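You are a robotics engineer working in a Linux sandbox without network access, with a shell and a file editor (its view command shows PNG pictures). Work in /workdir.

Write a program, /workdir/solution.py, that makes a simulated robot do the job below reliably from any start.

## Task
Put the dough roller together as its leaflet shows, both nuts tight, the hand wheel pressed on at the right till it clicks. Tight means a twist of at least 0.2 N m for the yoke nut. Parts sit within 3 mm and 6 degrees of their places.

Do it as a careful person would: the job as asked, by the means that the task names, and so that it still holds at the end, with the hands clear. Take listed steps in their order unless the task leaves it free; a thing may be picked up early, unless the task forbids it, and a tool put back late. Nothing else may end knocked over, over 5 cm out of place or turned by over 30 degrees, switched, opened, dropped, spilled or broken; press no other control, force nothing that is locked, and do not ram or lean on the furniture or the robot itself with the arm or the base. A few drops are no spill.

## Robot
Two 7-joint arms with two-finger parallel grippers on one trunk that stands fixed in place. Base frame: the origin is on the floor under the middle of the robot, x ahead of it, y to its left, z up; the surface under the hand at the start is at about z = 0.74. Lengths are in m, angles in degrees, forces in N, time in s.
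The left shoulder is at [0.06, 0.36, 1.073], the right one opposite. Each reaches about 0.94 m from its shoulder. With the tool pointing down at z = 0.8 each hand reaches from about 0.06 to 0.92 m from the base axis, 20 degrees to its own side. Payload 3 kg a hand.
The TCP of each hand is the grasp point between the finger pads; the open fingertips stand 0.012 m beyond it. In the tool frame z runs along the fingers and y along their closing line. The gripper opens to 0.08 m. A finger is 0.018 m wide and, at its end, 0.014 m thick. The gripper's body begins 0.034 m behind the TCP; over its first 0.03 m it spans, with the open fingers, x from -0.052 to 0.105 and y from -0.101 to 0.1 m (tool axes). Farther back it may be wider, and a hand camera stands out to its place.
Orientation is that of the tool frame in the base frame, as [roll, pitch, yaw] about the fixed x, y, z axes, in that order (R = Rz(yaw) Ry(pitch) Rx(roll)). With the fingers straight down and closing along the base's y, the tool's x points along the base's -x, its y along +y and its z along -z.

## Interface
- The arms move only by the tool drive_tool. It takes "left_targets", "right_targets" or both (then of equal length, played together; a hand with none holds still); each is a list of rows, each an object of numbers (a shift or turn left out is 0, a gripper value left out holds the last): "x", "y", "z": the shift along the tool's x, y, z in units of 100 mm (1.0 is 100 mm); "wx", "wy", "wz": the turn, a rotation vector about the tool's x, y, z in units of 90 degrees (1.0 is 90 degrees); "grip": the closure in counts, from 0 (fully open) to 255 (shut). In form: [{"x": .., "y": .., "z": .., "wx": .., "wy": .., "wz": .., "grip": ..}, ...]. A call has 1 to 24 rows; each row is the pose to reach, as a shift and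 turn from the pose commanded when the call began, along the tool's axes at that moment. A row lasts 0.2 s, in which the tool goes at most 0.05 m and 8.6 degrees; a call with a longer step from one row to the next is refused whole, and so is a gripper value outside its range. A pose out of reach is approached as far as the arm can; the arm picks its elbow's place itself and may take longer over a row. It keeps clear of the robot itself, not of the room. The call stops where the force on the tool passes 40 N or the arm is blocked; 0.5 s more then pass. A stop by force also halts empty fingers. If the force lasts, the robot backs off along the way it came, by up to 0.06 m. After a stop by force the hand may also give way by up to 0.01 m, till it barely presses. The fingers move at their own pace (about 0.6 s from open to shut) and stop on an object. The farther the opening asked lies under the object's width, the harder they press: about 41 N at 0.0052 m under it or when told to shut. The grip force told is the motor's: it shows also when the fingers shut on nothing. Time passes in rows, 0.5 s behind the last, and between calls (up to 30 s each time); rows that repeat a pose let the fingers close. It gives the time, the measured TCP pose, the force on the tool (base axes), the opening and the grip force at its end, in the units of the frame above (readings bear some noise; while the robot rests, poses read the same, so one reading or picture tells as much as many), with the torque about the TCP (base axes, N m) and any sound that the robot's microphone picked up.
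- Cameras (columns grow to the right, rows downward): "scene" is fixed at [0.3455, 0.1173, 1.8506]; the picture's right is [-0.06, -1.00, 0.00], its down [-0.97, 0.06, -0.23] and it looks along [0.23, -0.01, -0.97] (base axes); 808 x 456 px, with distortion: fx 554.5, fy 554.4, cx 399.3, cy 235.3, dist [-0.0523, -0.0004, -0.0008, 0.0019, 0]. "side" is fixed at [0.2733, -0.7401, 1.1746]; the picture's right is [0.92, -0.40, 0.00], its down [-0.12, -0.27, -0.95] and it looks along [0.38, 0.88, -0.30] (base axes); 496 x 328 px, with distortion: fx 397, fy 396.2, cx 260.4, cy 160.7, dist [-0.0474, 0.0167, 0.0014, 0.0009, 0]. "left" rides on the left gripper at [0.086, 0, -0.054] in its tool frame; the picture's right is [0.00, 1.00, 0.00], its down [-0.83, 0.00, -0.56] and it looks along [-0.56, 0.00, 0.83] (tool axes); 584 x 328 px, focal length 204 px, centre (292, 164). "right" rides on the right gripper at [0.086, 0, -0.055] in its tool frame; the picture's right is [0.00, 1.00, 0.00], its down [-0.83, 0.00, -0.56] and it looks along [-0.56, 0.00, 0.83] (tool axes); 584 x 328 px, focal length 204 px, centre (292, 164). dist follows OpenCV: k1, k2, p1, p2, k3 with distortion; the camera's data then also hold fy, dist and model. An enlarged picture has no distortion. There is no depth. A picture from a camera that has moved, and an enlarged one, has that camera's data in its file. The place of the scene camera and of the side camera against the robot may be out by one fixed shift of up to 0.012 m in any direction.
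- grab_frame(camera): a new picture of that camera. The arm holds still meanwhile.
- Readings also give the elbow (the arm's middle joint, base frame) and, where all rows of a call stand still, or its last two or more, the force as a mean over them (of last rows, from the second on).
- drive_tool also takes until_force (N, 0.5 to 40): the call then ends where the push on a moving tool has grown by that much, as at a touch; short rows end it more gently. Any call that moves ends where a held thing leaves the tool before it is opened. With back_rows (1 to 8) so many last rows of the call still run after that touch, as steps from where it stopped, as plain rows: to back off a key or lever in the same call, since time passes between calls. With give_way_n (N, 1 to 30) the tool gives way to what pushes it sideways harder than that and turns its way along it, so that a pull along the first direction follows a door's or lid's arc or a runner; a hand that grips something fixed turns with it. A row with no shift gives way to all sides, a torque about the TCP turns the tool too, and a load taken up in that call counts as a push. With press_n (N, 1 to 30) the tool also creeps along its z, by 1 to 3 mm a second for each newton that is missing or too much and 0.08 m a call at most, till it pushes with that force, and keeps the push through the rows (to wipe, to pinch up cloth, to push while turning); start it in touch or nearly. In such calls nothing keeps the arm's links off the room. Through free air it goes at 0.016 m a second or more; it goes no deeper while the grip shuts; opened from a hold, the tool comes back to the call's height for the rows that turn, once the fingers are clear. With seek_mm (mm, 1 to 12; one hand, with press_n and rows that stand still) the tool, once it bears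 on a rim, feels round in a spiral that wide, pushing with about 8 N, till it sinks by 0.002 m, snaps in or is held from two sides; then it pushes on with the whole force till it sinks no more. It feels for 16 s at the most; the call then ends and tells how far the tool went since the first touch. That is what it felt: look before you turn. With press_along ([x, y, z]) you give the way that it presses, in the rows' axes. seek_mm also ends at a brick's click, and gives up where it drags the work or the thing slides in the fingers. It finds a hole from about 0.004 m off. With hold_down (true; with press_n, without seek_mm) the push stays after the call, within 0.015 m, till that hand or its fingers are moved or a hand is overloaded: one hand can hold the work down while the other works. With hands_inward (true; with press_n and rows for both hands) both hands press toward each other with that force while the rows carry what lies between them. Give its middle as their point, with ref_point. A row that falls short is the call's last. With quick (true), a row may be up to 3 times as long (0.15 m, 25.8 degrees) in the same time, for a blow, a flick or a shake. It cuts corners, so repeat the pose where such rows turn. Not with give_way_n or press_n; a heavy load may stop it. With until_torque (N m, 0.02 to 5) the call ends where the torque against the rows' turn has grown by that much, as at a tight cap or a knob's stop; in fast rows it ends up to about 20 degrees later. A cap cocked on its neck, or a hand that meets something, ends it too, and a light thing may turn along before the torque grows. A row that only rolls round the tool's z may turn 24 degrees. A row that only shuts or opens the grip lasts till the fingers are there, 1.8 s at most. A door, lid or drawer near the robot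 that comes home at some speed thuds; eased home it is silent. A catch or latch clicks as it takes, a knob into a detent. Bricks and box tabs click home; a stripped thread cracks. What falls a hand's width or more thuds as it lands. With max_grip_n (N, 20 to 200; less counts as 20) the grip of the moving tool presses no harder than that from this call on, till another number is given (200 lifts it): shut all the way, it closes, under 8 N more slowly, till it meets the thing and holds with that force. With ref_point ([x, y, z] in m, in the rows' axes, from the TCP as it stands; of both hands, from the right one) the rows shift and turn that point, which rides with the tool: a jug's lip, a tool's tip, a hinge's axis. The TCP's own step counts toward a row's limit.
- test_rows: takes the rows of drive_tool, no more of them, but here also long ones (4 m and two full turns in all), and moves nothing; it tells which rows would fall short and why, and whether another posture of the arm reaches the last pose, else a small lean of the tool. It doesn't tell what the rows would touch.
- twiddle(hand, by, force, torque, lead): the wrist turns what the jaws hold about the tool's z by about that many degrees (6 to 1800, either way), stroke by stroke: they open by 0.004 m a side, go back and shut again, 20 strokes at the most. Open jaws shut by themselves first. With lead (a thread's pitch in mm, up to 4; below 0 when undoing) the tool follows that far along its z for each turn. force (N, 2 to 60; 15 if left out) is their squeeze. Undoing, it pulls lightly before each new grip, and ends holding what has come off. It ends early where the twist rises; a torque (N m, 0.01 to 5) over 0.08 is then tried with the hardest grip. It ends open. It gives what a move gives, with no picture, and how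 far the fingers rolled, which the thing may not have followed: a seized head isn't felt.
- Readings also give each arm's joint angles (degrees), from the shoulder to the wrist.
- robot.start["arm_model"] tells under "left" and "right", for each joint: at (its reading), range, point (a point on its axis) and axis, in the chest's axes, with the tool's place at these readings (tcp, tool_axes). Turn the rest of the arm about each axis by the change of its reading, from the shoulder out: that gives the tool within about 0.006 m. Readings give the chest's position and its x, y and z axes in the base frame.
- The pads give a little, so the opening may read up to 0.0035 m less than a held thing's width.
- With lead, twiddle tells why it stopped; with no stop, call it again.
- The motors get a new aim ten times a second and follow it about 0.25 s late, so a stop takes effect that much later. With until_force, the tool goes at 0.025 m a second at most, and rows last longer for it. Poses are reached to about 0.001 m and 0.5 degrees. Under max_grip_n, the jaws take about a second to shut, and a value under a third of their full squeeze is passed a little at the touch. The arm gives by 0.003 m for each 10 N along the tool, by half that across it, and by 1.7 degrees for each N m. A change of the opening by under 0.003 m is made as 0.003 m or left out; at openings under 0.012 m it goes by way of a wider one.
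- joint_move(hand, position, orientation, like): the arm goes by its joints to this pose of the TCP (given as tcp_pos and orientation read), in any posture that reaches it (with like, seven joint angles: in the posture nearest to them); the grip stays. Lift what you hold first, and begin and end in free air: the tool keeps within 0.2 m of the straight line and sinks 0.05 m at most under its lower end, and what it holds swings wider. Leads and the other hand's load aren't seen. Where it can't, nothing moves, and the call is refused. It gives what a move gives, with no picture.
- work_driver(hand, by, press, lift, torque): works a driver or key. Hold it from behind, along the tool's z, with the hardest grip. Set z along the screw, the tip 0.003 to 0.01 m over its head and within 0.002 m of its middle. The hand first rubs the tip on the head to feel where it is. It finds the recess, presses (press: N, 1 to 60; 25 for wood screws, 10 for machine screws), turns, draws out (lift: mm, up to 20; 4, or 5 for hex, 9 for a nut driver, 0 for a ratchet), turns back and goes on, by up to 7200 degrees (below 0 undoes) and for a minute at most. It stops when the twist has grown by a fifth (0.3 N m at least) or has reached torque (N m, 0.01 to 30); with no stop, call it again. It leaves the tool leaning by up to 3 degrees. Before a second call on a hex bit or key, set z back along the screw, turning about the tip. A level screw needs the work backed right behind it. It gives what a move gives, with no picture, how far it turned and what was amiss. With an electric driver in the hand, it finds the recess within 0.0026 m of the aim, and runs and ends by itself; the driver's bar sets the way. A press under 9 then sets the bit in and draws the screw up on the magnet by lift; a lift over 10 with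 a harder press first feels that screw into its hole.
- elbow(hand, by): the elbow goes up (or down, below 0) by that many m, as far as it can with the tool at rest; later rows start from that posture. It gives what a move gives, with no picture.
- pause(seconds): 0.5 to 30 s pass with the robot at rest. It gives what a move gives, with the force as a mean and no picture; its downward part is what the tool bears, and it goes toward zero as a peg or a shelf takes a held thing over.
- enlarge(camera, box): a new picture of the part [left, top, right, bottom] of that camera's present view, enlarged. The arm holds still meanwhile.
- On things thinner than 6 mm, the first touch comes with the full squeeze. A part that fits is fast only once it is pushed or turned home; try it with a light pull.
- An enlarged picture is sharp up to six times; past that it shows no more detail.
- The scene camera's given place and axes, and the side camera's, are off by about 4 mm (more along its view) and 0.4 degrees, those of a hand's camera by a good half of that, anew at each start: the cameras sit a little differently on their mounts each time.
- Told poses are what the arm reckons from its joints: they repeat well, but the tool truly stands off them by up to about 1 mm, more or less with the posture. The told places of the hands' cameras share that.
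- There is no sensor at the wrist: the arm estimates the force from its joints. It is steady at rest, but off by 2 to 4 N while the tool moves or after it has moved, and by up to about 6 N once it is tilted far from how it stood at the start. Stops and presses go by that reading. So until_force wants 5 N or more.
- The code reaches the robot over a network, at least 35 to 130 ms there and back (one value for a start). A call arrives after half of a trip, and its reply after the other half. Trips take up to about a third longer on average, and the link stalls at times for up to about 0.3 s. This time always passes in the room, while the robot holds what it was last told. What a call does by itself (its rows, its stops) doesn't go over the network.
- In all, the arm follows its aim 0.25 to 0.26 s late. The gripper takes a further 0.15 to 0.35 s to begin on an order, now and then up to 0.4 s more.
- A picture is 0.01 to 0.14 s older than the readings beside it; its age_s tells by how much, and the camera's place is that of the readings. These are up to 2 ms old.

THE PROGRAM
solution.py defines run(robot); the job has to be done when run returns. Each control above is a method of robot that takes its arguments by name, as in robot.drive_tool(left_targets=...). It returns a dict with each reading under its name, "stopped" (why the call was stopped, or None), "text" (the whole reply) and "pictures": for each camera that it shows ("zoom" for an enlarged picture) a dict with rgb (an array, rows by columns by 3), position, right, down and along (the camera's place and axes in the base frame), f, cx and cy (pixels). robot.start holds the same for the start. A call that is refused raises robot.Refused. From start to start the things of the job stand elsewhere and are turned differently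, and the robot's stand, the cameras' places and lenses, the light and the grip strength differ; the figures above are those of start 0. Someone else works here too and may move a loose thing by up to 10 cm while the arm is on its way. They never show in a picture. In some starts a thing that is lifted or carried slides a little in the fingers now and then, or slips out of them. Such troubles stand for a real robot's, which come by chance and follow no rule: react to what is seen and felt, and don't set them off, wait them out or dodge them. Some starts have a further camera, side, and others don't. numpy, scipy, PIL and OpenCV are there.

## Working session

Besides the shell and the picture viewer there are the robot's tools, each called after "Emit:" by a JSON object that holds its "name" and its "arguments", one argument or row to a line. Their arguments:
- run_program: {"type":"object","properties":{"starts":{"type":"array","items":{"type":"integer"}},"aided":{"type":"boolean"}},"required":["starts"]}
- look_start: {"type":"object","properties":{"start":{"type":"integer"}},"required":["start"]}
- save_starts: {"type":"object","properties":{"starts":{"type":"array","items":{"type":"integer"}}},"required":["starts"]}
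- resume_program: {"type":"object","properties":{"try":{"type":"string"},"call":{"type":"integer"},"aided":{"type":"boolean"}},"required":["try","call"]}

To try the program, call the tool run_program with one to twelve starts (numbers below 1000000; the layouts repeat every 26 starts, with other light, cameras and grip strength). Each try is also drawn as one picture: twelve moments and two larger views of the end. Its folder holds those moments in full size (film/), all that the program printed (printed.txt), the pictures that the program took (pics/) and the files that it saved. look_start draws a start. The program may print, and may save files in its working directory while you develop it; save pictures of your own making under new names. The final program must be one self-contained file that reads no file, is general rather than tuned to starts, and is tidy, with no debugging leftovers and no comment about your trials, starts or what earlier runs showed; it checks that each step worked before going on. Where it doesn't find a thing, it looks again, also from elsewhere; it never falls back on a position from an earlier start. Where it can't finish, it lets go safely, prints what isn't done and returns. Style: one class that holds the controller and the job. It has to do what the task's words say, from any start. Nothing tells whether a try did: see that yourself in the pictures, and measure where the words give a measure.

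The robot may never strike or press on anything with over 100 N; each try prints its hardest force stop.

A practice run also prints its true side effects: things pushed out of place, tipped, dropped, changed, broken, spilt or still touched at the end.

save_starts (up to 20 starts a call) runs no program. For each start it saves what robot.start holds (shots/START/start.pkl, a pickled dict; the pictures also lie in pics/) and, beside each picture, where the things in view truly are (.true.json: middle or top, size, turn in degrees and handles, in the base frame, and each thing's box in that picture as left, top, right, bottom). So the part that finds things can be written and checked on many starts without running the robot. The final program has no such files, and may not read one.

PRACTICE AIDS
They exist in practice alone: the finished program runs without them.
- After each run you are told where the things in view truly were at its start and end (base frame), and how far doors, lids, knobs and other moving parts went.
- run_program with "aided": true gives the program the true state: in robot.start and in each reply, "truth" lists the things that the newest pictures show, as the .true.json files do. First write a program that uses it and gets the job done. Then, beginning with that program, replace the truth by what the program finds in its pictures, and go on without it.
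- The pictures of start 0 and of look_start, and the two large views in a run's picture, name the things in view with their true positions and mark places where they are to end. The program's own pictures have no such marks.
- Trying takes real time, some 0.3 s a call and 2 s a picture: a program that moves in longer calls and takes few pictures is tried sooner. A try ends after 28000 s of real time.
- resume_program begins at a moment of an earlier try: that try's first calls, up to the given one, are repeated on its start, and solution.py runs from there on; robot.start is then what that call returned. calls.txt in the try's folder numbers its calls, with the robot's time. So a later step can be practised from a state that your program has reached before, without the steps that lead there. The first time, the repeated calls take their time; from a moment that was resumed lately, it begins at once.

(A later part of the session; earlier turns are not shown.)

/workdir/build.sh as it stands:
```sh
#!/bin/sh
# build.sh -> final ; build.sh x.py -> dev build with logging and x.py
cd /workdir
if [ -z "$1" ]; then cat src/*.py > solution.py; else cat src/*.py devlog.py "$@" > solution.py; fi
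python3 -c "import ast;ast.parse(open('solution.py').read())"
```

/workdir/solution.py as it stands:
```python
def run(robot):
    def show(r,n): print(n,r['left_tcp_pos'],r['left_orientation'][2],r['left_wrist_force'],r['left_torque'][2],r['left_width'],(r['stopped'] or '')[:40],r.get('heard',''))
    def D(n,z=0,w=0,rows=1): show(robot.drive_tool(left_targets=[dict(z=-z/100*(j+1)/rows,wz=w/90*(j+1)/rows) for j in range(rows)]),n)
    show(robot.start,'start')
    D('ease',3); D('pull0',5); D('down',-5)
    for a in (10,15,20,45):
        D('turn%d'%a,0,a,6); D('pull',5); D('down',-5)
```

```bash
cd /workdir; sed -n 1,105p src/f4_work.py; cat devlog.py; cat t39.py
```

```text
    # -- handling

    def locate(self, camera, item):
        """Measure a part that is thought to lie in front of a camera; False if it is not there."""
        what, others = item.kind, self.sight_blocks(item)
        picture = self.picture(camera, item.where[:3, 3], what.shape.radius + 25)
        slack = (3, 0.7, 4, 4) if what is WHEEL else FLAT if lies_flat(what, item.where) else LOOSE
        if afar(picture, item.where):
            slack = PLANAR
        turned = [pose(item.where[:3, 3], (turn(Z, angle) @ item.where)[:3, :3]) for angle in (0, -8, 8)]
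        matches = scan(picture, what.shape, turned, 12, max(0.9, what.shape.radius / 60))
        seen = refit([picture], what, [item.where, *distinct(matches, 3, 2.5)], slack, others)
        shows = seen.share > 0.2 and seen.evidence > min(30, 0.6 * what.shape.radius)
        unmoved = shows and np.less(gap(seen.where, item.where), (4, 4)).all()
        if unmoved and slack is PLANAR:
            return True
        seen = clearly_better(best_twin([picture], seen, slack, others),
                              recognise(picture, what, item.where, self.level_at, others))
        if not (unmoved or convincing(picture, seen)):
            return False
        item.where = seen.where
        return True

    def forget(self, item):
        self.parts = [other for other in self.parts if other is not item]

    def review(self):
        """Look at everything again after something did not go as planned."""
        self.find_frame()
        for item in self.loose():
            if not self.locate(self.scene, item):
                self.forget(item)
        self.find_parts()
        self.mirages = []

    def inspect(self, what):
        """Look from close by at the loose parts of a kind for which no move was found."""
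        self.setbacks = []
        for item in [item for item in self.loose() if item.kind is what]:
            for arm in islice(self.viewpoints(item.where[:3, 3], 250), 1):
                if not self.locate(arm, item):
                    self.forget(item)

    def grips(self, move):
        """Whether the shut fingers stand as far apart as they should on the part."""
        return max(move.width - move.grasps.play - 2.5, 4) < self.width(move.arm) < move.width + 1.5

    def take(self, move):
        """Grasp a part from above and lift it; False if the fingers did not find it as they should."""
        arm, item = move.arm, move.item
        tool = item.where @ move.grasp
        self.drive(arm, [backed_off(tool, HOVER - 20)])
        if self.feel(arm, tool, 5) < 3 and not self.flipped(arm):
            self.grip(arm, 0)
            if self.grips(move):
                miss = (inv(tool) @ self.tool(arm))[:3, 3]
                arm.holds, arm.grasp, arm.width = item, move.grasp @ pose(miss * (1, 0, 1)), self.width(arm)
                if not move.grasps.lifts or self.feel(arm, shift(z=30) @ self.tool(arm), 5, 16) < 10:
                    return self.holding(arm)
                self.feel(arm, tool)
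                arm.holds = None
            self.grip(arm, move.opening)
        self.drive(arm, [backed_off(self.tool(arm), HOVER)], 20)
        return False

    def holding(self, arm):
        """Whether the part is still between the fingers; one that slipped out is forgotten."""
        if arm.holds and self.width(arm) < 0.4 * arm.width:
            self.forget(arm.holds)
            arm.holds = None
        return bool(arm.holds)

    def let_go(self, arm, opened=False):
        """Open the fingers a little, unless they are open, and raise the hand."""
        if not opened:
            self.grip(arm, self.width(arm) + RELEASE + 1)
        arm.holds = None
        self.drive(arm, [backed_off(self.tool(arm), HOVER)], 20)

    def set_down(self, move):
        """Lay the held part on the board, or drag it there."""
        arm, item = move.arm, move.item
        if not move.grasps.lifts:
            self.feel(arm, move.goal @ arm.grasp, 4, 20)
        elif not (self.travel(arm, shift(z=45) @ move.goal @ arm.grasp) and self.holding(arm)):
            return False
        else:
            self.sight_held(arm)
            if self.feel(arm, shift(z=-2) @ move.goal @ arm.grasp, 3, 7) > 12:
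                return False
        if not self.holding(arm):
            return False
        item.where = settled(item.kind, self.held_pose(arm), self.board[2, 3])
        self.let_go(arm)
        return self.locate(arm, item)

    def sight_held(self, arm):
        """Measure the held part, which may have slid or swivelled between the pads; give the picture if it shows."""
        what, tool, others = arm.holds.kind, self.tool(arm), self.bodies()
        held, axes = self.held_pose(arm), tool[:3, [2, 0, 1]]
        picture = self.picture(arm, held[:3, 3] - Z * 8, what.shape.radius + 18)
        slid = [tool @ shift(x, 0, z) @ turn(Y, angle) @ inv(arm.grasp)
                for x, z, angle in product((0, -5, 5), (0, 5, 10, -5), (0, -9, 9))]
        wobble = 2 if what is WHEEL else 0.4
        seen = clearly_better(refit([picture], what, [held], (0.7, 0.5, wobble, 1.5), others, axes=axes),
import pickle, time, traceback, warnings
warnings.filterwarnings('ignore',message='Gimbal')
np.set_printoptions(precision=2,suppress=True,linewidth=220)
_LOG=open('log.txt','w'); _N=[0]; _J=[None]; _D=[0]; _C=[0]
def log(*a): print(*a,file=_LOG); _LOG.flush()
def brief(T): return '(%.1f %.1f %.1f | %s)'%(*T[:3,3],' '.join('%.1f'%a for a in Rotation.from_matrix(T[:3,:3]).as_euler('xyz',degrees=True)))
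def draw(pic,items,others=()):
    im=pic.rgb[...,::-1].copy()
    for k,(body,where) in enumerate(items):
        _,px,_,_=edge_pixels(pic,body,where,[*others,*pic.fingers])
        for u,v in px:
            if 0<=u<im.shape[1]-1 and 0<=v<im.shape[0]-1: im[int(round(v)),int(round(u))]=[(0,255,0),(255,255,0),(255,0,255)][k%3]
    return im
_refit=refit; QUIET=[0]; _STACK=['']
_SH={id(k.shape):k.name for k in [FRAME,*STEPS]}; _SH[id(CHOCKS)]='chocks'
def refit(pictures,what,guesses,slack,others=(),*a,**k):
    r=_refit(pictures,what,guesses,slack,others,*a,**k)
    if not QUIET[0] and _STACK[-1] not in('search','recognise'):
        _N[0]+=1; w=r.where
        log(' '*_D[0]+'  fit%03d p%d %s %.2f/%.0f %s d'%(_N[0],getattr(pictures[0],'n',0),what.name,r.share,r.evidence,brief(w)),step_of(inv(guesses[0])@w),'n%d'%len(guesses))
        pickle.dump(dict(pics=[getattr(p,'n',0) for p in pictures],what=what.name,guesses=guesses,slack=slack,others=[(_SH.get(id(b)),T) for b,T in others],where=w),open('fit%03d.pkl'%_N[0],'wb'))
    return r
_recognise=recognise
def recognise(picture,what,rough,level_at,others):
    _STACK.append('recognise'); r=_recognise(picture,what,rough,level_at,others); _STACK.pop()
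    if not QUIET[0]:
        _N[0]+=1; log(' '*_D[0]+'  rec%03d p%d %s %.2f/%.0f %s'%(_N[0],getattr(picture,'n',0),what.name,r.share,r.evidence,brief(r.where)))
        pickle.dump(dict(pics=[getattr(picture,'n',0)],what=what.name,guesses=[rough],slack=FLAT,others=[(_SH.get(id(b)),T) for b,T in others],where=r.where),open('fit%03d.pkl'%_N[0],'wb'))
    return r
_picture=DoughRollerJob.picture
def _p(self,camera,*a,**k):
    p=_picture(self,camera,*a,**k); p.n=_C[0]
    if not QUIET[0]: pickle.dump(dict(png=cv2.imencode('.jpg',p.rgb,[cv2.IMWRITE_JPEG_QUALITY,95])[1],view=p.view,f=p.f,centre=p.centre,hand=None if camera is self.scene else (self.width(camera),self.tool(camera))),open('p%04d.pkl'%p.n,'wb'))
    return p
DoughRollerJob.picture=_p
def _short(x):
    if isinstance(x,np.ndarray): return brief(x) if x.shape==(4,4) else str(x)
    if isinstance(x,Record):
        if hasattr(x,'goal'): return '<move %s %s cost %.1f lift %.1f w %.0f/%.0f grasp %s to %s>'%(x.item.kind.name,x.arm.name,x.cost,x.lift,x.width,getattr(x,'opening',0),brief(x.grasp),brief(x.goal) if x.seat is None else 'S'+brief(x.seat))
        if hasattr(x,'kind'): return '<%s %s>'%(x.kind.name,brief(x.where))
        return getattr(x,'name','rec')
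    if isinstance(x,(list,tuple)): return '['+', '.join(map(_short,x[:3]))+(' ..%d'%len(x) if len(x)>3 else '')+']'
    return '%.2f'%x if isinstance(x,float) else str(x)
EVENTS=[]
def _trace(name,entry=True,args=True):
    f=getattr(DoughRollerJob,name)
    def g(self,*a,**k):
        _J[0]=self
        if name=='plan' and not QUIET[0]: dump(self,'state%04d.pkl'%_C[0])
        if entry: log(' '*_D[0]+'> %s #%d t%.0f'%(name,_C[0],self.reading['time']),*(map(_short,a) if args else ()))
        _D[0]+=1; t=time.process_time(); _STACK.append(name)
        try: r=f(self,*a,**k)
        finally: _D[0]-=1; _STACK.pop()
        if r is False or name=='review' or (name=='plan' and r is None): EVENTS.append('%s#%d'%(name,_C[0]))
        if (entry and r is not True and r is not None) or r is False or name=='plan': log(' '*_D[0]+'< %s'%name,'FAILED' if r is False else _short(r),'cpu %.1f'%(time.process_time()-t),*([] if entry else map(_short,a)))
        return r
    setattr(DoughRollerJob,name,g)
_call=DoughRollerJob.call
def _logged(self,control,**k):
    _C[0]+=1; r=_call(self,control,**k)
    extra=[l for l in r['text'].split('\n') if l and not l.startswith(('stops so far','hardest press','left_','right_','chest','time','left joints','right joints','every row','stopped'))] if control not in('enlarge','grab_frame') else []
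    h=k.get('hand') or ('left' if 'left_targets' in k else 'right')
    if extra or r.get('stopped'): log(' '*_D[0]+'  !',_C[0],control,h,(r.get('stopped') or '')[:110],' / '.join(extra)[:200])
    if control in('drive_tool','pause') and (len(k)>1 or _STACK[-1] in('screw','start_thread') or control!='drive_tool' or 'grip' in k[h+'_targets'][0] or _STACK[-1]=='press'):
        log(' '*_D[0]+'  .',_C[0],k.get('until_force',''),brief(tool_of(r,h)),'F',r[h+'_wrist_force'],'T',r[h+'_torque'],'w %.1f'%(r[h+'_width']*1000),k.get('until_torque',''),*([np.round(r[h+'_joint angles']).astype(int)] if _STACK[-1] in('screw','start_thread') else []))
    return r
DoughRollerJob.call=_logged
for _n in 'calibrate find_board find_leaflet find_frame align_scene find_parts plan plan_held locate review withdraw'.split(): _trace(_n)
for _n in 'take insert sight start_thread screw press push_hub check_seat set_down search'.split(): _trace(_n,True,False)
for _n in 'travel'.split(): _trace(_n,False)
_feel=DoughRollerJob.feel
def _f(self,arm,goal,*a,**k):
    r=_feel(self,arm,goal,*a,**k); log(' '*_D[0]+'  feel left %.1f'%r,self.frame[:3,:3].T@(goal-self.tool(arm))[:3,3],wrist_check(self,arm)); return r
START=[None]
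def wrist_check(job,arm):
    st=START[0]; m=st['arm_model'][arm.name]; T=SAME; c=np.array(st['chest position'])*1000
    for k,(p,a,q0,q1) in enumerate(zip(m['point'],m['axis'],m['at'],job.reading[arm.name+'_joint angles'])):
        p=np.array(p)*1000+c
        if k==5: W,A=apply(T,p),T[:3,:3]@a
        T=T@pose(p)@turn(a,q1-q0)@pose(-p)
    P=posture(arm,job.tool(arm)); d=unit(P.balls[3]-P.balls[0]); A=A*np.sign(A@d)
    return 'wrist err %s %s bend %.0f str %.0f'%((W-15*A-P.balls[0]).round(),(W+90*A-P.balls[3]).round(),P.bend,P.stretch)+' Q %s %s'%(arm.name,job.reading[arm.name+'_joint angles'])
DoughRollerJob.feel=_f
def dump(job,name):
    pickle.dump(dict(board=job.board,frame=job.frame,leaflet=job.leaflet,scene=job.scene.trim,field=job.field,parts=[(p.kind.name,p.where,p.seat) for p in job.parts],arms=[(a.trim,a.grasp,None if a.holds is None else [p is a.holds for p in job.parts].index(True)) for a in job.arms],call=_C[0]),open(name,'wb'))
def load(job,path):
    d=pickle.load(open(path,'rb')); K={k.name:k for k in STEPS}
    job.board,job.frame,job.leaflet=d['board'],d['frame'],d['leaflet']; job.parts=[Record(kind=K[n],where=w,seat=s) for n,w,s in d['parts']]
    for a,(t,g,h) in zip(job.arms,d['arms']): a.trim,a.grasp,a.holds=t,g,None if h is None else job.parts[h]
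    _C[0]=d['call']; job.scene.trim=d.get('scene',SAME); job.field=d.get('field',job.field)
def resume(robot,folder,call):
    START[0]=pickle.load(open(folder+'/start.pkl','rb')); job=DoughRollerJob(Record(start=START[0])); job.robot=robot; load(job,folder+'/state%04d.pkl'%call)
    job.call('pause',seconds=0.5)
    for a in job.arms: a.aim=job.tool(a)
    return job
def run(robot):
    pickle.dump({k:v for k,v in robot.start.items() if k!='truth'},open('start.pkl','wb'))
    START[0]=robot.start; job=DoughRollerJob(robot); t=time.time()
    try: job.run()
    except Exception: log(traceback.format_exc()); print(traceback.format_exc()[-600:])
    print('calls',_C[0],'sim %.0f real %.0f cpu %.0f'%(job.reading['time'],time.time()-t,time.process_time()),' '.join(EVENTS[:25]))
# check_seat on empty seats (next steps) versus the seat that was just filled
from off import *
import re
for run in sys.argv[1:]:
    L=open('runs/%s/log.txt'%run).read().split('\n'); out=[]
    for i,l in enumerate(L):
        if '> check_seat' not in l: continue
        fits=[]
        for m in L[i+1:i+6]:
            g=re.match(r' *fit(\d+) p\d+ (.*?) \d\.\d\d/',m)
            if g: fits.append((int(g[1]),g[2]))
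            else: break
        fr=[n for n,k in fits if k=='frame']; pt=[n for n,k in fits if k!='frame']
        if not fr or not pt: continue
        F=fitrec(run,fr[0]).where; r=fitrec(run,pt[0]); p=r.pics[0]
        s=refit([p],r.what,r.guesses,r.slack,r.others); out.append('%s=%.2f/%.0f'%(r.what.name[:3],s.share,s.evidence))
        others=[*r.others,(r.what.shape,r.where)]; idx=STEPS.index(r.what)
        for what in STEPS[idx:idx+3]:
            for seat in what.seats:
                T=F@seat
                if any(b is what.shape and norm(w[:3,3]-T[:3,3])<8 for b,w in others): continue
                if not inside(p,project(p,T[:3,3])[0],40): continue
                s=refit([p],what,[F@pose(what.way*d)@seat for d in np.arange(0,what.entry+8,3)],(1,1,1.5,1.5),others)
                if s.share>0.17: out.append('(%s %.2f/%.0f d%.0f)'%(what.name[:3],s.share,s.evidence,norm(s.where[:3,3]-T[:3,3])))
    print(run,' '.join(out),flush=True)
```

```bash
cd /workdir; cat src/d_parts.py
```

```text
# ---------------------------------------------------------------------------------------- parts
# A grasp is the tool's pose in the part's frame, the width between the pads, a cost, and whether
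# the part can be fitted with it or only be moved about.

LEANS = (0, -8, 8, -16, 16, -24, 24, -32, 32)


def pinches(width, closing, leans, backs=(0,), places=(SAME,), cost=0.0, fits=True):
    """Grasps that close along the part's x or y, leaning about that line, either way round."""
    across = turn(Z, 90) if closing is X else SAME
    return [(place @ across @ turn(Y, lean) @ shift(z=back) @ turn(Z, flip) @ DOWN, width, cost + 0.15 * rank, fits)
            for place in places for lean in leans for rank, back in enumerate(backs) for flip in (0, 180)]


def grasp_set(grasps, play=0.0, lifts=True):
    """With `play` the part may turn in the fingers, which then shut by so much more."""
    tools, widths, costs, fits = (np.array([grasp[k] for grasp in grasps]) for k in range(4))
    return Record(tools=tools.reshape(-1, 4, 4), widths=widths, costs=costs, fits=fits.astype(bool),
                  play=play, lifts=lifts)


def block_grasps(height):
    """By the flat faces, best near an end; across the flanges a block can only be moved about."""
    rise = height / 2 - 9
    around = np.arange(-180, 180, 7.5)
    return [*pinches(24, X, np.arange(-30, 31, 7.5), (9,), [shift(z=rise)]),
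            *pinches(24, X, np.arange(150, 211, 7.5), (9,), [shift(z=-rise)]),
            *pinches(24, X, around, (5, 9), cost=0.5), *pinches(34, Y, around, (5, 9), cost=0.5, fits=False)]


def roller_grasps():
    """Near the middle, as a roller droops out of the fingers otherwise."""
    grasps = []
    for x, (back, cost) in product((0, -12, 12, -24, 24, -32, 32), ((2, 0), (7, 0.3), (9, 2))):
        places = [shift(x) @ turn(X, roll) for roll in (0, -6, 6, -12, 12, -18, 18, -21, 21, -24, 24)]
        grasps += pinches(36, Y, LEANS, (back,), places, cost + (x / 16) ** 2, fits=abs(x) < 30)
    return grasps


def drag_grasps(what):
    """Toward an end, for pulling a roller along its axis."""
    ends = [(way * x, width) for way in (-1, 1) for x, width in ((38, 36), (53, 36), (72, 12), (82, 12))]
    if what is DRIVE:
        ends.append((99, 10))
    grasps = []
    for x, width in ends:
        places = [shift(x) @ turn(X, roll) for roll in range(-28, 29, 4)]
        grasps += pinches(width, Y, range(-35, 36, 7), (4, 8, 10), places, fits=False)
    return grasp_set(grasps, play=2, lifts=False)


def rough_grasps(what, where):
    """From above in any direction, for shifting a small part that cannot be taken by its faces."""
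    points = apply(where, corners(what.shape.bounds))
    places = [shift(*where[:2, 3], points[:, 2].max() - 6) @ turn(Z, yaw) for yaw in range(0, 180, 12)]
    widths = [np.ptp(points @ place[:3, 1]) for place in places]
    grasps = []
    for place, width in zip(places, widths):
        if width < 64 and what.shape.radius < 40:
            cost = (width - min(widths)) / 10
            grasps += pinches(width, Y, (*LEANS, -40, 40), (2, 8, 11), [inv(where) @ place], cost, fits=False)
    return grasp_set(grasps, play=max(widths) - np.ptp(what.shape.bounds, axis=0).min())


def yoke_grasps():
    faces = [SAME, turn(Y, 180)]
    return [*pinches(60, Y, np.arange(-60, 61, 7.5), (8, 10, 12), faces), *pinches(20, X, LEANS, (8, 10), faces, 0.5)]


def nut_grasps():
    """An upright hand holds best and makes the longest strokes; a leaning one reaches nearer and farther."""
    sides = [turn(Z, angle) for angle in range(0, 180, 20)]
    return [grasp for lean in (0, -12, 12, -24, 24)
            for grasp in pinches(28, Y, (lean,), (8, 10.5), sides, 1.5 * abs(lean / 12) ** 3)]


def chute_grasps():
    return [*pinches(14, X, LEANS, (9.3, 11, 12.5), [shift(x, y) for x in (-52, 52) for y in (0, -9, 9, -16, 16)]),
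            *pinches(56, Y, LEANS, (7.5, 10), [shift(x) for x in (-50, 50)], 0.5, fits=False)]


def wheel_grasps():
    """By the handle, or by the faces of the rim with the fingers pointing at the hub or past it."""
    handles = [shift(22, 35) @ turn(X, side + roll) for side in (0, 180) for roll in range(-45, 46, 15)]
    rims = [turn(X, angle) @ shift(z=37) for angle in range(0, 360, 10)]
    return [*pinches(11, Y, range(-56, 57, 8), (5, 8), handles),
            *pinches(15, X, range(-40, 41, 20), (3,), rims, fits=False)]


def hub_pushes():
    """Tool poses, from the middle of the hub's face, with the edge of the shut fingertips on it."""
    return np.array([turn(X, roll) @ turn(Y, lean) @ shift(9, 0, 12) @ turn(Z, flip) @ DOWN
                     for roll in range(-40, 41, 10) for lean in range(10, 51, 5) for flip in (0, 180)])


def kind(name, body, seats=(), grasps=(), alike=(SAME,), rests=(SAME,), twins=(), tilts=((SAME, 0),),
         entry=0.0, way=Z, swing=(SAME,), stop=0, spin=None, fall=0, yellow=None):
    """What is known of a kind of thing.

    seats: its places on the frame. alike: turns with which it fits there as well. rests: the ways
    in which it can lie, the right way up first. twins: turns that hardly change its look. tilts:
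    how it may be held as it is laid down, with costs. entry: how far from its seat it meets its
    guides. way: the side from which it comes. swing: poses by its seat that it passes in the hand.
    stop: how far from its seat a thread or catch may hold it up. spin: the axis about which it is
    round. fall: how far it may slide down by itself. yellow: a shape with edges on its yellow paint.
    """
    return Record(name=name, shape=body, seats=seats, grasps=grasp_set(grasps), alike=alike, rests=rests, twins=twins,
                  tilts=tilts, entry=entry, way=way, swing=swing, stop=stop, spin=spin, fall=fall, yellow=yellow)


def both_sides(y, z):
    return [shift(x, y, z) for x in (-SLOT_X, SLOT_X)]


HALF_TURN = [SAME, turn(Z, 180)]
ANY_HALF_TURN = [*HALF_TURN, turn(X, 180), turn(Y, 180)]
ROLLS = [turn(X, roll) for roll in (0, -6, 6, -12, 12, -18, 18)]
FACES = [SAME, turn(X, 180), turn(Y, 90), turn(Y, -90), turn(X, 90), turn(X, -90)]
TIPPING = [(SAME, 0), *((turn(axis, angle), abs(angle) / 6) for axis in (X, Y) for angle in (-15, -7.5, 7.5, 15))]
ROLLING = [(roll, 0) for roll in ROLLS]
TIPS = [turn(Z, angle) @ turn(X, 22) @ turn(Z, -angle) for angle in range(0, 360, 45)]
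# The slack of a fit: shifts across and along the vertical, then turns likewise.
PLANAR, FLAT, LOOSE = (3, 0, 0, 4), (3, 0.7, 0.4, 4), (3, 3, 6, 6)
DRIVE_Z = SLOT_Z + BEARING_H
PRESSURE_Z = DRIVE_Z + SPACER_H
FIRST_TURN = 40  # the turn with which a nut takes its thread

BOARD = kind("board", board_shape())
LEAFLET = kind("leaflet", leaflet_shape())
LEAFLET_ZONE = leaflet_shape(100)
FRAME = kind("frame", frame_shape(), twins=[turn(Z, 180)])
TOWERS, CHOCKS = (shape(boxes=body.boxes[1:], rods=body.rods) for body in (FRAME.shape, BOARD.shape))
BEARING = kind("bearing", block_shape(BEARING_H, (1,)), both_sides(0, SLOT_Z + BEARING_H / 2), block_grasps(BEARING_H),
               alike=HALF_TURN, rests=FACES, twins=[turn(X, 180)], tilts=TIPPING, entry=PILLAR_Z - SLOT_Z, fall=42)
DRIVE = kind("drive roller", roller_shape(stub=True), [shift(z=DRIVE_Z)], roller_grasps(),
             alike=ROLLS, twins=[turn(Z, 180)], tilts=ROLLING, entry=PILLAR_Z - DRIVE_Z + 6, spin=X, fall=4)
SPACER = kind("spacer", block_shape(SPACER_H, (-1, 1)), both_sides(0, DRIVE_Z + SPACER_H / 2), block_grasps(SPACER_H),
              alike=ANY_HALF_TURN, rests=FACES, tilts=TIPPING, entry=PILLAR_Z - DRIVE_Z, fall=12)
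PRESSURE = kind("pressure roller", roller_shape(stub=False), [shift(z=PRESSURE_Z)], roller_grasps(),
                alike=[roll @ flip for roll in ROLLS for flip in HALF_TURN], tilts=ROLLING, entry=18, spin=X)
YOKE = kind("yoke", yoke_shape(), both_sides(0, PILLAR_Z + YOKE_H / 2), yoke_grasps(),
            alike=ANY_HALF_TURN, rests=FACES[:4], tilts=TIPPING, entry=STUD_Z - PILLAR_Z)
NUT = kind("nut", nut_shape(), both_sides(PIN_Y, PILLAR_Z + YOKE_H + NUT_H / 2), nut_grasps(),
           alike=[turn(Z, angle) for angle in range(0, 360, 20)], entry=STUD_Z - PILLAR_Z - YOKE_H,
           swing=[turn(Z, -FIRST_TURN * share) for share in (0, 0.5, 1)], stop=8.8, spin=Z)
CHUTE = kind("chute", chute_shape(), [shift(0, y, POST_Z + CHUTE_H / 2) for y in (-POST_Y, POST_Y)], chute_grasps(),
             alike=HALF_TURN, twins=[turn(X, 180)], entry=POST_PIN_Z - POST_Z, fall=3)
WHEEL = kind("hand wheel", wheel_shape(), [shift(STUB_START - HUB_X, 0, DRIVE_Z)], wheel_grasps(),
             alike=[turn(X, side + angle) for side in (0, 180) for angle in range(-30, 31, 5)],
             rests=[SAME, turn(Y, -90)],
             twins=[flip @ turn(X, angle) for flip in HALF_TURN for angle in range(0, 360, 9)],
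             entry=STUB_END - STUB_START, way=X, swing=[shift(x) for x in (0, 12, 24)], stop=10, yellow=handle_shape())

STEPS = [BEARING, DRIVE, SPACER, PRESSURE, YOKE, NUT, CHUTE, WHEEL]
BY_SIZE = [DRIVE, PRESSURE, CHUTE, WHEEL, YOKE, SPACER, BEARING, NUT]
# Where the board's chocks and cradle hold a part, in the board's own frame.
RACKS = {DRIVE.name: (-275, 120, 20), PRESSURE.name: (-275, 50, 20), WHEEL.name: (336, 101, 40)}


def part(what, where):
    """A part on the table; `seat` is its pose on the frame once it is there."""
    return Record(kind=what, where=where, seat=None)


def height_range(body, where):
    """The lowest and highest z of a body."""
    heights = [apply(where, corners(box))[:, 2] for box in body.boxes]
    for start, axis, radius, length in body.rods:
        ends = apply(where, [start, start + length * AXES[axis]])[:, 2]
        swell = radius * np.sqrt(excess(1, where[2, axis] ** 2))
        heights += [ends - swell, ends + swell]
    heights = np.concatenate(heights)
    return heights.min(), heights.max()


def resting(body, axes, place, level):
    """The pose with these axes at this place that just touches a level surface."""
    where = pose((*place[:2], 0), axes[:3, :3])
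    return shift(z=level - height_range(body, where)[0]) @ where


def misturn(what, where):
    """The angle by which a part lying so has to be tipped to be the right way up."""
    return np.degrees(np.arccos(np.clip(max((where @ alike)[2, 2] for alike in what.alike), -1, 1)))


def rest_of(what, where):
    """The way of lying that a pose is nearest to."""
    return max(what.rests, key=lambda rest: rest[2, :3] @ where[2, :3])


def better_rests(item):
    """The ways of lying that are clearly nearer to the right way up."""
    return [rest for rest in item.kind.rests if misturn(item.kind, rest) < misturn(item.kind, item.where) - 45]


def settled(what, where, level):
    """How a part that is let go in this pose comes to lie on a level surface; the wheel is only ever parked."""
    if what is WHEEL:
        return where
    rest = rest_of(what, where)
    return resting(what.shape, turn(Z, heading((where @ inv(rest))[:2, 0])) @ rest, where[:2, 3], level)


def lyings(what, place, level, grain, tips=(SAME,)):
    """The ways in which a part can lie at a place, leaving out those that look alike."""
    faces = {tuple(abs(rest[2, :3]).round()): rest for rest in reversed(what.rests)}.values()
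    yaws = np.arange(0, 1 if what is NUT else 180, np.degrees(3 * grain / what.shape.radius))
    return [resting(what.shape, tip @ turn(Z, yaw) @ face, place, level)
            for tip, face, yaw in product(tips, faces, yaws)]


def grounded(picture, what, where, level_at):
    """Slide a pose along the line of sight till the part rests on what is under it."""
    if what.spin is X:
        where = where @ turn(X, -np.degrees(np.arctan2(where[2, 1], where[2, 2])))
    height = resting(what.shape, where, where[:2, 3], level_at(where[:3, 3]))[2, 3]
    return pose(on_level(picture, project(picture, where[:3, 3])[0], height), where[:3, :3])


def best_twin(pictures, seen, slack, others):
    """Decide between a sighting and the turns of it that look much the same."""
    twins = [sighting(pictures, seen.kind, seen.where @ twin, others) for twin in seen.kind.twins]
    guesses = [twin.where for twin in sorted(twins, key=lambda twin: -twin.evidence)[:2]]
    return refit(pictures, seen.kind, [seen.where, *guesses], slack, others, (1.5, 0.8))


def afar(picture, where):
    """From so far off, height and tilt can hardly be told."""
    return norm(picture.view[:3, 3] - where[:3, 3]) > 600


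def lies_flat(what, where):
    return rest_of(what, where)[2, :3] @ where[2, :3] > 0.998


def recognise(picture, what, rough, level_at, others):
    """Work out how a part lies, flat or else tipped, that is thought to be near a rough pose."""
    grain, place, far, sightings = max(0.9, what.shape.radius / 45), rough[:3, 3], afar(picture, rough), []
    for tips, slack in (([SAME], PLANAR if far else FLAT), (TIPS, LOOSE)):
        matches = scan(picture, what.shape, lyings(what, place, level_at(place), grain, tips), 20, grain)
        guesses = [grounded(picture, what, guess, level_at) for guess in (rough, *distinct(matches, 8, 2.5))]
        sightings.append(best_twin([picture], refit([picture], what, guesses, slack, others), slack, others))
        if sightings[0].share > (0.2 if far and what.shape.radius > 50 else 0.6):
            break
    seen = clearly_better(sightings[0], sightings[-1])
    if far:
        seen.where = grounded(picture, what, seen.where, level_at)
    return seen


def convincing(picture, seen):
    """Enough of the part shows, only spacers are blue, and the drive roller has its stub."""
    if seen.kind is DRIVE:
        return seen.share > 0.27 and seen.evidence > max(40, sighting([picture], PRESSURE, seen.where).evidence)
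    if seen.share < (0.22 if seen.evidence > 80 else 0.36):
        return False
    rim = edge_pixels(picture, seen.kind.shape, seen.where)[0]
    red, _, blue = np.median(colours(picture, 0.7 * rim + 0.3 * seen.where[:3, 3]), axis=0)
    return seen.kind not in (BEARING, SPACER) or (blue > red) == (seen.kind is SPACER)
```

```bash
cd /workdir; cat src/c_vision.py
```

```text
# --------------------------------------------------------------------------------------- vision

def view_of(data):
    """A camera's pose: x to the picture's right, y down it, z along the view."""
    left, _, right = np.linalg.svd(np.array([data["right"], data["down"], data["along"]]).T)
    return pose(np.array(data["position"]) * 1000, left @ right)


def picture_of(data, trim=SAME, fingers=()):
    """A picture with its camera; `trim` corrects the camera's pose, `fingers` are in the way."""
    return Record(rgb=data["rgb"], view=view_of(data) @ trim, f=data["f"], fingers=fingers,
                  centre=np.array([data["cx"], data["cy"]]) - 0.5, slopes=slopes(data["rgb"]))


def project(picture, points):
    """Pixels and depths of points in the base frame."""
    local = (np.asarray(points, float) - picture.view[:3, 3]) @ picture.view[:3, :3]
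    depth = np.maximum(local[..., 2], 1.0)
    return local[..., :2] / depth[..., None] * picture.f + picture.centre, depth


def on_level(picture, pixel, level):
    """Where the ray through a pixel meets a level plane."""
    ray = picture.view[:3, :3] @ np.r_[(np.asarray(pixel) - picture.centre) / picture.f, 1]
    return picture.view[:3, 3] + ray * (level - picture.view[2, 3]) / min(ray[2], -1e-3)


def inside(picture, pixels, margin=3):
    return ((pixels > margin) & (pixels < np.array(picture.rgb.shape[1::-1]) - 1 - margin)).all(-1)


def slopes(rgb):
    """Colour gradients, with dark regions brightened."""
    image = cv2.GaussianBlur(16 * np.sqrt(rgb.astype(np.float32) + 8), (0, 0), 0.9)
    return cv2.Sobel(image, -1, 1, 0) / 8, cv2.Sobel(image, -1, 0, 1) / 8


def firmness(slope):
    """From 0 for noise and soft shadows to 1 for a clear edge."""
    return slope ** 2 / (slope ** 2 + 16)


def edge_field(rgb):
    """Per pixel a complex number: the edge's firmness and twice its normal's angle."""
    across, down = slopes(rgb)
    field = ((across + 1j * down) ** 2).sum(2)
    return (field * firmness(np.sqrt(abs(field))) / (abs(field) + 1e-6)).astype(np.complex64)


def edge_pixels(picture, body, where, others=()):
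    """The points, pixels, depths and pixel normals of a body's edges as a picture shows them."""
    eye = picture.view[:3, 3]
    edges = seen_edges(body, apply(inv(where), eye))
    points = apply(where, edges[:, :3])
    pixels, depth = project(picture, points)
    along = project(picture, points + edges[:, 3:] @ where[:3, :3].T * 0.1)[0] - pixels
    length = norm(along, axis=1)
    keep = length * depth > 0.025 * picture.f
    for other, place in others:
        back = inv(place)
        keep[keep] = ~hidden(other, apply(back, points[keep]), apply(back, eye))
    return points[keep], pixels[keep], depth[keep], along[keep, ::-1] * (-1, 1) / length[keep, None]


def probe(picture, body, where, others, reach):
    """Search across each edge of the body, `reach` mm either way, for edges in the picture."""
    points, pixels, depth, normals = edge_pixels(picture, body, where, [*others, *picture.fingers])
    keep = inside(picture, pixels)
    if keep.sum() < 8:
        return None
    points, pixels, depth, normals = points[keep], pixels[keep], depth[keep], normals[keep]
    grain = np.median(depth) / picture.f
    span = int(np.clip(reach / grain, 3, 30))
    offsets = np.arange(-span, span + 1.0)
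    spots = (pixels[:, None] + normals[:, None] * offsets[:, None]).astype(np.float32)
    across, down = (cv2.remap(slope, spots, None, cv2.INTER_LINEAR) for slope in picture.slopes)
    nx, ny = normals[:, 0, None, None], normals[:, 1, None, None]
    slope = np.maximum(norm(across * nx + down * ny, axis=2) - 1.5 * norm(across * ny - down * nx, axis=2), 0)
    before, middle, after = slope[:, :-2], slope[:, 1:-1], slope[:, 2:]
    peak = (middle >= before) & (middle > after)
    fine = np.where(peak, 0.5 * (after - before) / np.maximum(2 * middle - before - after, 1e-6), 0)
    return Record(points=points, depth=depth, normals=normals, pixels=pixels, grain=grain,
                  offsets=(offsets[1:-1] + fine) * depth[:, None] / picture.f,
                  weights=peak * firmness(middle))


def colours(picture, points):
    """Red, green and blue at those of the points that are in the picture."""
    pixels = project(picture, points)[0]
    columns, rows = pixels[inside(picture, pixels)].round().astype(int).T
    return picture.rgb[rows, columns]


def yellow_match(picture, points):
    """How many of the points are yellower than almost all of the picture, weighted by their share."""
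    samples = colours(picture, points), picture.rgb[::9, ::9]
    there, all_over = (rgb @ (0, 1, -1) / (rgb.sum(-1) + 40.0) for rgb in samples)
    return (there > np.percentile(all_over, 95) + 0.04).sum() ** 2 / (len(there) + 1)


def sighting(pictures, what, where, others=()):
    """How well the pictures bear out a pose.

    share: the part of its edges that shows, in the direction or on the side where least does.
    evidence: the edges that show less those that are missing, and yellow paint where it belongs.
    Edges that fall together count once.
    """
    rows, paint_seen = [np.zeros((0, 5))], 0
    for picture in pictures:
        if what.yellow:
            painted = edge_pixels(picture, what.yellow, where, [*others, *picture.fingers])[0]
            paint_seen += yellow_match(picture, painted)
        found = probe(picture, what.shape, where, others, 1.5)
        if found:
            leeway = max(0.35, 0.9 * found.grain)
            marks = (found.weights * np.exp(-0.5 * (found.offsets / leeway) ** 2)).max(1)
            weights = 1 / KDTree(found.pixels).query_ball_point(found.pixels, 0.7 / found.grain, return_length=True)
            sides = heading((found.pixels - np.average(found.pixels, 0, weights)).T)
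            rows.append(np.c_[marks, weights, sides, found.normals])
    rows = np.vstack(rows)
    (marks, weights, sides), normals = rows[:, :3].T, rows[:, 3:]
    by_direction = eigvalsh(normals.T * weights * marks @ normals, normals.T * weights @ normals + 5 * np.eye(2))[0]
    sectors = weights * (abs(wrap(sides - np.arange(0, 360, 45)[:, None])) < 60)
    by_side = ((sectors @ marks + 1) / (sectors.sum(1) + 3)).min()
    return Record(kind=what, where=where, share=min(by_direction, 1.8 * by_side),
                  evidence=weights @ (marks - 0.3) + 0.6 * paint_seen)


def likeliest(sightings):
    """The sighting with most evidence; the first one wins a close race."""
    return max(sightings, key=lambda seen: seen.evidence + 4 * (seen is sightings[0]))


def clearly_better(first, second):
    """The first sighting, unless the second has clearly more evidence."""
    return second if second.evidence > first.evidence + 0.15 * abs(first.evidence) + 5 else first


def edge_rows(picture, found, where):
    """How the edges move in the picture with the body (six columns) and with the camera (six)."""
    slant = ((found.pixels - picture.centre) * found.normals).sum(1) / picture.f
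    local = np.c_[found.normals, -slant]
    world = local @ picture.view[:3, :3].T
    arms = apply(inv(picture.view), found.points)
    return np.c_[world, np.radians(np.cross(found.points - where[:3, 3], world)),
                 -local, -np.radians(np.cross(arms, local))]


def fit(pictures, body, where, slack, others=(), reaches=(3, 1.5, 0.8), camera_slack=(0,) * 6):
    """Move a body till its edges lie on those in the pictures.

    The columns of `slack` are the shifts and turns that it may well make. With `camera_slack` the
    camera may move on its mount too, and the pictures' views are corrected.
    """
    spread = block_diag(slack, np.diag(camera_slack))
    moved = np.zeros(12)
    for reach in reaches:
        probes = [(picture, probe(picture, body, where, others, reach)) for picture in pictures]
        probes = [(edge_rows(picture, found, where) @ spread, found) for picture, found in probes if found]
        step = np.zeros(12)
        for share in np.geomspace(0.5, 0.17, 7):
            normal, pull = np.eye(12), -moved
            for rows, found in probes:
                width = max(share * reach, 0.7 * found.grain, 0.15)
                near = found.weights * np.exp(-0.5 * ((found.offsets - (rows @ step)[:, None]) / width) ** 2)
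                total = near.sum(1)
                weight = total / (total + 0.15) / (0.5 + 1.5 * found.grain) ** 2
                normal = normal + rows.T @ (rows * weight[:, None])
                pull = pull + rows.T @ (weight * (near * found.offsets).sum(1) / (total + 1e-9))
            step = np.linalg.solve(normal, pull)
        moved = moved + step
        step = spread @ step
        where = pose(where[:3, 3] + step[:3], turn(step[3:6], 1.0)[:3, :3] @ where[:3, :3])
        for picture in pictures if np.any(camera_slack) else ():
            picture.view = picture.view @ motion(step[6:])
    return where


def paint(image, points, value):
    cv2.fillConvexPoly(image, cv2.convexHull(np.round(np.clip(points, -1e4, 1e4)).astype(np.int32)), float(value))


def lens(picture):
    """The matrix from a direction in the base frame to a pixel."""
    return np.c_[picture.f * AXES[:, :2], (*picture.centre, 1)] @ picture.view[:3, :3].T


def plan_view(picture, middle, size, grain, others):
    """The picture's edges as if the camera looked straight down, with the other bodies left out."""
    eye = picture.view[:3, 3]
    plan = Record(view=pose(eye, DOWN[:3, :3]), f=(eye[2] - middle[2]) / grain, centre=np.zeros(2))
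    plan.centre = size / 2 - project(plan, middle)[0]
    warp = lens(plan) @ inv(lens(picture))
    rgb = cv2.GaussianBlur(picture.rgb, (0, 0), 0.35 * grain * picture.f / norm(middle - eye))
    free = cv2.warpPerspective(np.ones(rgb.shape[:2], np.uint8), warp, (size, size))
    free = cv2.erode(free, np.ones((5, 5)))
    for box in (box for body in (*others, *picture.fingers) for box in solids(*body)):
        if box[:, 2].max() < eye[2]:
            paint(free, project(plan, box)[0], 0)
    plan.field = edge_field(cv2.warpPerspective(rgb, warp, (size, size))) * cv2.erode(free, np.ones((3, 3)))
    return plan


def peaks(image, count):
    """The highest local maxima: (value, pixel)."""
    rows, columns = np.nonzero(image == cv2.dilate(image, np.ones((3, 3))))
    order = np.argsort(-image[rows, columns])[:count]
    return zip(image[rows, columns][order], np.c_[columns, rows][order])


def scan(picture, body, guesses, reach, grain, others=()):
    """Slide each guessed pose up to `reach` mm over the picture; give (match, pose), the best first."""
    span = int(reach / grain) + 1
    size = fft.next_fast_len(int(2.5 * body.radius / grain) + 2 * span + 8)
    plan = plan_view(picture, guesses[0][:3, 3], size, grain, others)
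    spectrum = fft.fft2(plan.field)
    results = []
    for guess in guesses:
        _, pixels, _, normals = edge_pixels(plan, body, guess)
        cells = np.round(pixels).astype(int) % size
        template = np.zeros((size, size), np.complex64)
        rarity = 1 / dot(normals @ (normals.T @ normals), normals)
        template[cells[:, 1], cells[:, 0]] = (normals @ (1, 1j)) ** 2 * rarity
        match = fft.ifft2(spectrum * fft.fft2(template).conj()).real
        match = np.roll(match, span, (0, 1))[:2 * span + 1, :2 * span + 1]
        for value, pixel in peaks(match / (abs(template).sum() + 20 * rarity.mean()), 3):
            place = on_level(plan, project(plan, guess[:3, 3])[0] + pixel - span, guess[2, 3])
            results.append((value, pose(place, guess[:3, :3])))
    return sorted(results, key=lambda result: -result[0])


def busy_spots(picture, middle, reach, others):
    """Places where edges of all directions crowd together, as on a small part: (strength, pose)."""
    plan = plan_view(picture, middle, int(2 * reach), 1.0, others)
    busy = gaussian_filter(abs(plan.field), 11) - abs(gaussian_filter(plan.field, 11))
    return [(value, pose(on_level(plan, pixel, middle[2]))) for value, pixel in peaks(busy, 12)]


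def distinct(matches, count, distance, angle=17):
    """The poses of the first matches that differ by this distance or angle."""
    poses = []
    for _, where in matches:
        if len(poses) < count and not any(np.less(gap(where, other), (distance, angle)).all() for other in poses):
            poses.append(where)
    return poses


def refit(pictures, what, guesses, slack, others=(), reaches=(3, 1.5, 0.8), axes=AXES):
    """Fit a kind of thing from each guess.

    `slack` is for shifts across and along the last of the axes, and for turns likewise.
    """
    sightings = []
    for guess in guesses:
        spread = block_diag(axes, axes) * np.repeat(slack, (2, 1, 2, 1))
        if what.spin is not None:
            axis = guess[:3, :3] @ what.spin
            spread[3:] -= np.outer(axis, axis @ spread[3:])
        sightings.append(sighting(pictures, what, fit(pictures, what.shape, guess, spread, others, reaches), others))
    return likeliest(sightings)
```

```bash
cd /workdir; export OMP_NUM_THREADS=1; ls runs | tail -75 | tr '\n' ' '; ./build.sh empty.py; R=$(for d in runs/03[5-9]_* runs/04[0-3]_*; do [ -f $d/log.txt ] && basename $d; done | head -14); echo $R; timeout 500 python3 t39.py $R
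```

```text
025_start1 025_start10 025_start11 025_start12 025_start3 025_start4 025_start5 025_start6 025_start7 025_start8 025_start9 026_start10 027_start10 028_start10 029_start10 030_start6 031_start26 031_start28 031_start29 031_start30 031_start31 031_start32 031_start33 031_start34 031_start35 031_start36 031_start37 031_start38 032_start32 033_start32 034_start28 035_start28 036_start28 037_start28 038_start28 039_start28 040_start28 041_start28 042_start13 042_start14 042_start15 042_start16 042_start17 042_start18 042_start19 042_start20 042_start21 042_start22 042_start23 042_start24 043_start19 043_start20 044_start25 044_start41 044_start45 044_start49 044_start50 044_start52 044_start53 044_start55 044_start57 044_start59 044_start61 044_start63 045_start41 046_start41 047_start41 048_start41 049_start41 050_start41 051_start41 052_start57 053_start57 054_start57 055_start41 035_start28 036_start28 037_start28 038_start28 039_start28 040_start28 041_start28 043_start19 043_start20
035_start28 
036_start28 
037_start28 
038_start28 
039_start28 han=0.37/51 han=0.33/40
040_start28 han=0.43/80 han=0.34/40
041_start28 han=0.38/54
043_start19 bea=0.46/23 bea=0.52/44 dri=0.41/61 (spa 0.18/2 d51) spa=0.56/44 (pre 0.17/-2 d1) (yok 0.19/8 d9) spa=0.56/47 (pre 0.24/10 d24) pre=0.54/72 (yok 0.20/-12 d1) (nut 0.18/-11 d6) yok=0.77/108 yok=0.83/115 nut=0.53/44 nut=0.34/14 (chu 0.22/9 d2) nut=0.42/25 chu=0.72/120 chu=0.67/160 han=0.34/46
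043_start20 bea=0.51/36 (spa 0.25/9 d1) bea=0.57/39 dri=0.41/62 (spa 0.28/10 d15) spa=0.45/41 (pre 0.27/8 d1) (yok 0.20/-5 d9) spa=0.48/38 (yok 0.25/-2 d22) pre=0.56/72 yok=0.75/99 yok=0.68/88 nut=0.55/47 (chu 0.19/5 d8) nut=0.56/50 chu=0.47/109 chu=0.69/124 han=0.40/27 han=0.17/29
```

```bash
cd /workdir; export OMP_NUM_THREADS=1; R=$(for d in runs/031_*; do [ -f $d/log.txt ] && basename $d; done); timeout 550 python3 t39.py $R
```

```text
031_start26 bea=0.40/31 bea=0.49/29 dri=0.47/79 (spa 0.19/-1 d48) (spa 0.27/8 d1) spa=0.59/56 (pre 0.17/10 d15) spa=0.61/66 pre=0.66/94 yok=0.84/118 yok=0.80/113 nut=0.47/38 nut=0.59/49 chu=0.68/159 chu=0.77/134 han=0.26/43
031_start28 bea=0.52/32 bea=0.55/37 (spa 0.19/3 d9) dri=0.42/61 (spa 0.28/12 d1) (spa 0.27/6 d48) spa=0.62/54 (pre 0.37/19 d23) spa=0.68/60 (pre 0.26/-1 d1) (yok 0.19/16 d9) pre=0.47/77 (yok 0.24/-4 d9) yok=0.67/90 yok=0.62/75 nut=0.62/56 nut=0.58/53 chu=0.71/141 chu=0.45/156 han=0.39/87
031_start29 bea=0.39/27 bea=0.45/24 dri=0.57/69 (spa 0.19/-3 d42) spa=0.61/59 spa=0.60/48 (pre 0.29/15 d9) (yok 0.35/17 d15) pre=0.36/63 (yok 0.18/-21 d0) yok=0.78/108 yok=0.62/74 nut=0.58/52 nut=0.37/16 chu=0.59/120 chu=0.56/130 han=0.47/112
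031_start30 bea=0.40/30 bea=0.46/23 (spa 0.30/7 d1) dri=0.33/44 (spa 0.32/12 d1) spa=0.41/43 (pre 0.26/3 d13) spa=0.49/41 pre=0.54/63 (yok 0.19/-9 d2) yok=0.73/91 yok=0.72/92 nut=0.47/31 nut=0.44/27 chu=0.54/127 chu=0.75/125 han=0.52/65
031_start31 bea=0.58/36 (spa 0.32/21 d42) bea=0.58/47 (spa 0.18/14 d1) dri=0.39/74 (spa 0.22/9 d6) spa=0.49/42 (pre 0.27/12 d19) (yok 0.23/-1 d25) spa=0.56/51 (pre 0.28/24 d20) (yok 0.31/6 d8) pre=0.64/95 (yok 0.20/-14 d21) yok=0.83/120 yok=0.74/95 nut=0.62/53 nut=0.56/52 chu=0.83/154 chu=0.73/172 han=0.54/84
031_start32 bea=0.36/13 bea=0.45/27 (spa 0.19/9 d2) dri=0.44/53 (spa 0.23/1 d6) (spa 0.18/3 d45) spa=0.55/45 spa=0.37/26 (pre 0.21/4 d1) (yok 0.21/1 d6) pre=0.50/79 (yok 0.29/25 d6) (nut 0.18/-13 d1) yok=0.50/86 yok=0.69/95 nut=0.61/52 nut=0.41/22 chu=0.50/103 chu=0.59/99 han=0.57/77
031_start33 bea=0.63/43 (spa 0.19/12 d51) bea=0.54/45 (dri 0.21/-9 d33) dri=0.53/92 (spa 0.28/4 d37) spa=0.50/47 (pre 0.18/11 d21) spa=0.52/86 (yok 0.19/12 d1) pre=0.62/94 yok=0.79/95 yok=0.77/104 nut=0.60/54 nut=0.61/56 chu=0.79/191 chu=0.39/145 han=0.43/133
031_start34 bea=0.48/27 (spa 0.19/1 d6) bea=0.47/27 dri=0.42/65 (spa 0.18/1 d48) spa=0.62/53 spa=0.63/56 (pre 0.24/21 d6) (yok 0.21/12 d9) pre=0.58/74 yok=0.76/113 yok=0.84/119 nut=0.58/54 (chu 0.20/5 d2) nut=0.60/52 chu=0.73/131 chu=0.75/143 han=0.29/47
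031_start35 bea=0.56/33 (spa 0.21/3 d1) bea=0.43/20 dri=0.44/70 (spa 0.18/3 d0) (spa 0.18/4 d48) spa=0.51/47 (pre 0.29/16 d7) (yok 0.21/0 d1) spa=0.50/47 (pre 0.24/18 d9) (yok 0.31/9 d1) pre=0.51/59 (yok 0.18/-14 d21) yok=0.83/112 yok=0.72/94 nut=0.51/39 (chu 0.17/3 d6) nut=0.56/46 chu=0.57/137 chu=0.70/134 han=0.43/115
031_start36 bea=0.60/47 (spa 0.27/9 d2) bea=0.44/27 (spa 0.33/17 d12) dri=0.56/95 (spa 0.32/23 d1) (spa 0.20/4 d48) spa=0.55/56 (yok 0.29/8 d12) spa=0.65/88 (pre 0.28/29 d4) (yok 0.19/1 d28) pre=0.58/89 (yok 0.20/-11 d6) (yok 0.25/24 d24) yok=0.82/109 yok=0.80/103 nut=0.62/54 nut=0.61/53 chu=0.71/182 chu=0.58/131 han=0.49/131
031_start37 bea=0.34/15 (spa 0.26/10 d2) bea=0.46/28 dri=0.38/54 (spa 0.34/15 d9) (spa 0.17/-3 d48) spa=0.49/41 (pre 0.26/5 d2) (yok 0.28/2 d3) spa=0.41/34 (pre 0.19/13 d18) pre=0.44/47 (yok 0.19/-13 d3) yok=0.74/94 yok=0.82/109 (chu 0.17/-6 d7) nut=0.43/30 nut=0.55/45 chu=0.64/161 (chu 0.23/4 d5) chu=0.27/101 han=0.28/43
031_start38 bea=0.62/42 (spa 0.27/9 d40) bea=0.62/41 (spa 0.25/9 d29) dri=0.46/88 (spa 0.20/6 d1) spa=0.58/60 (pre 0.37/29 d12) (yok 0.32/11 d3) spa=0.57/55 (pre 0.27/30 d12) (yok 0.33/11 d3) pre=0.61/100 (yok 0.23/0 d18) (nut 0.19/-7 d1) yok=0.68/105 yok=0.76/96 nut=0.64/58 nut=0.61/55 (chu 0.22/9 d1) chu=0.87/154 chu=0.78/188 han=0.64/77
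```

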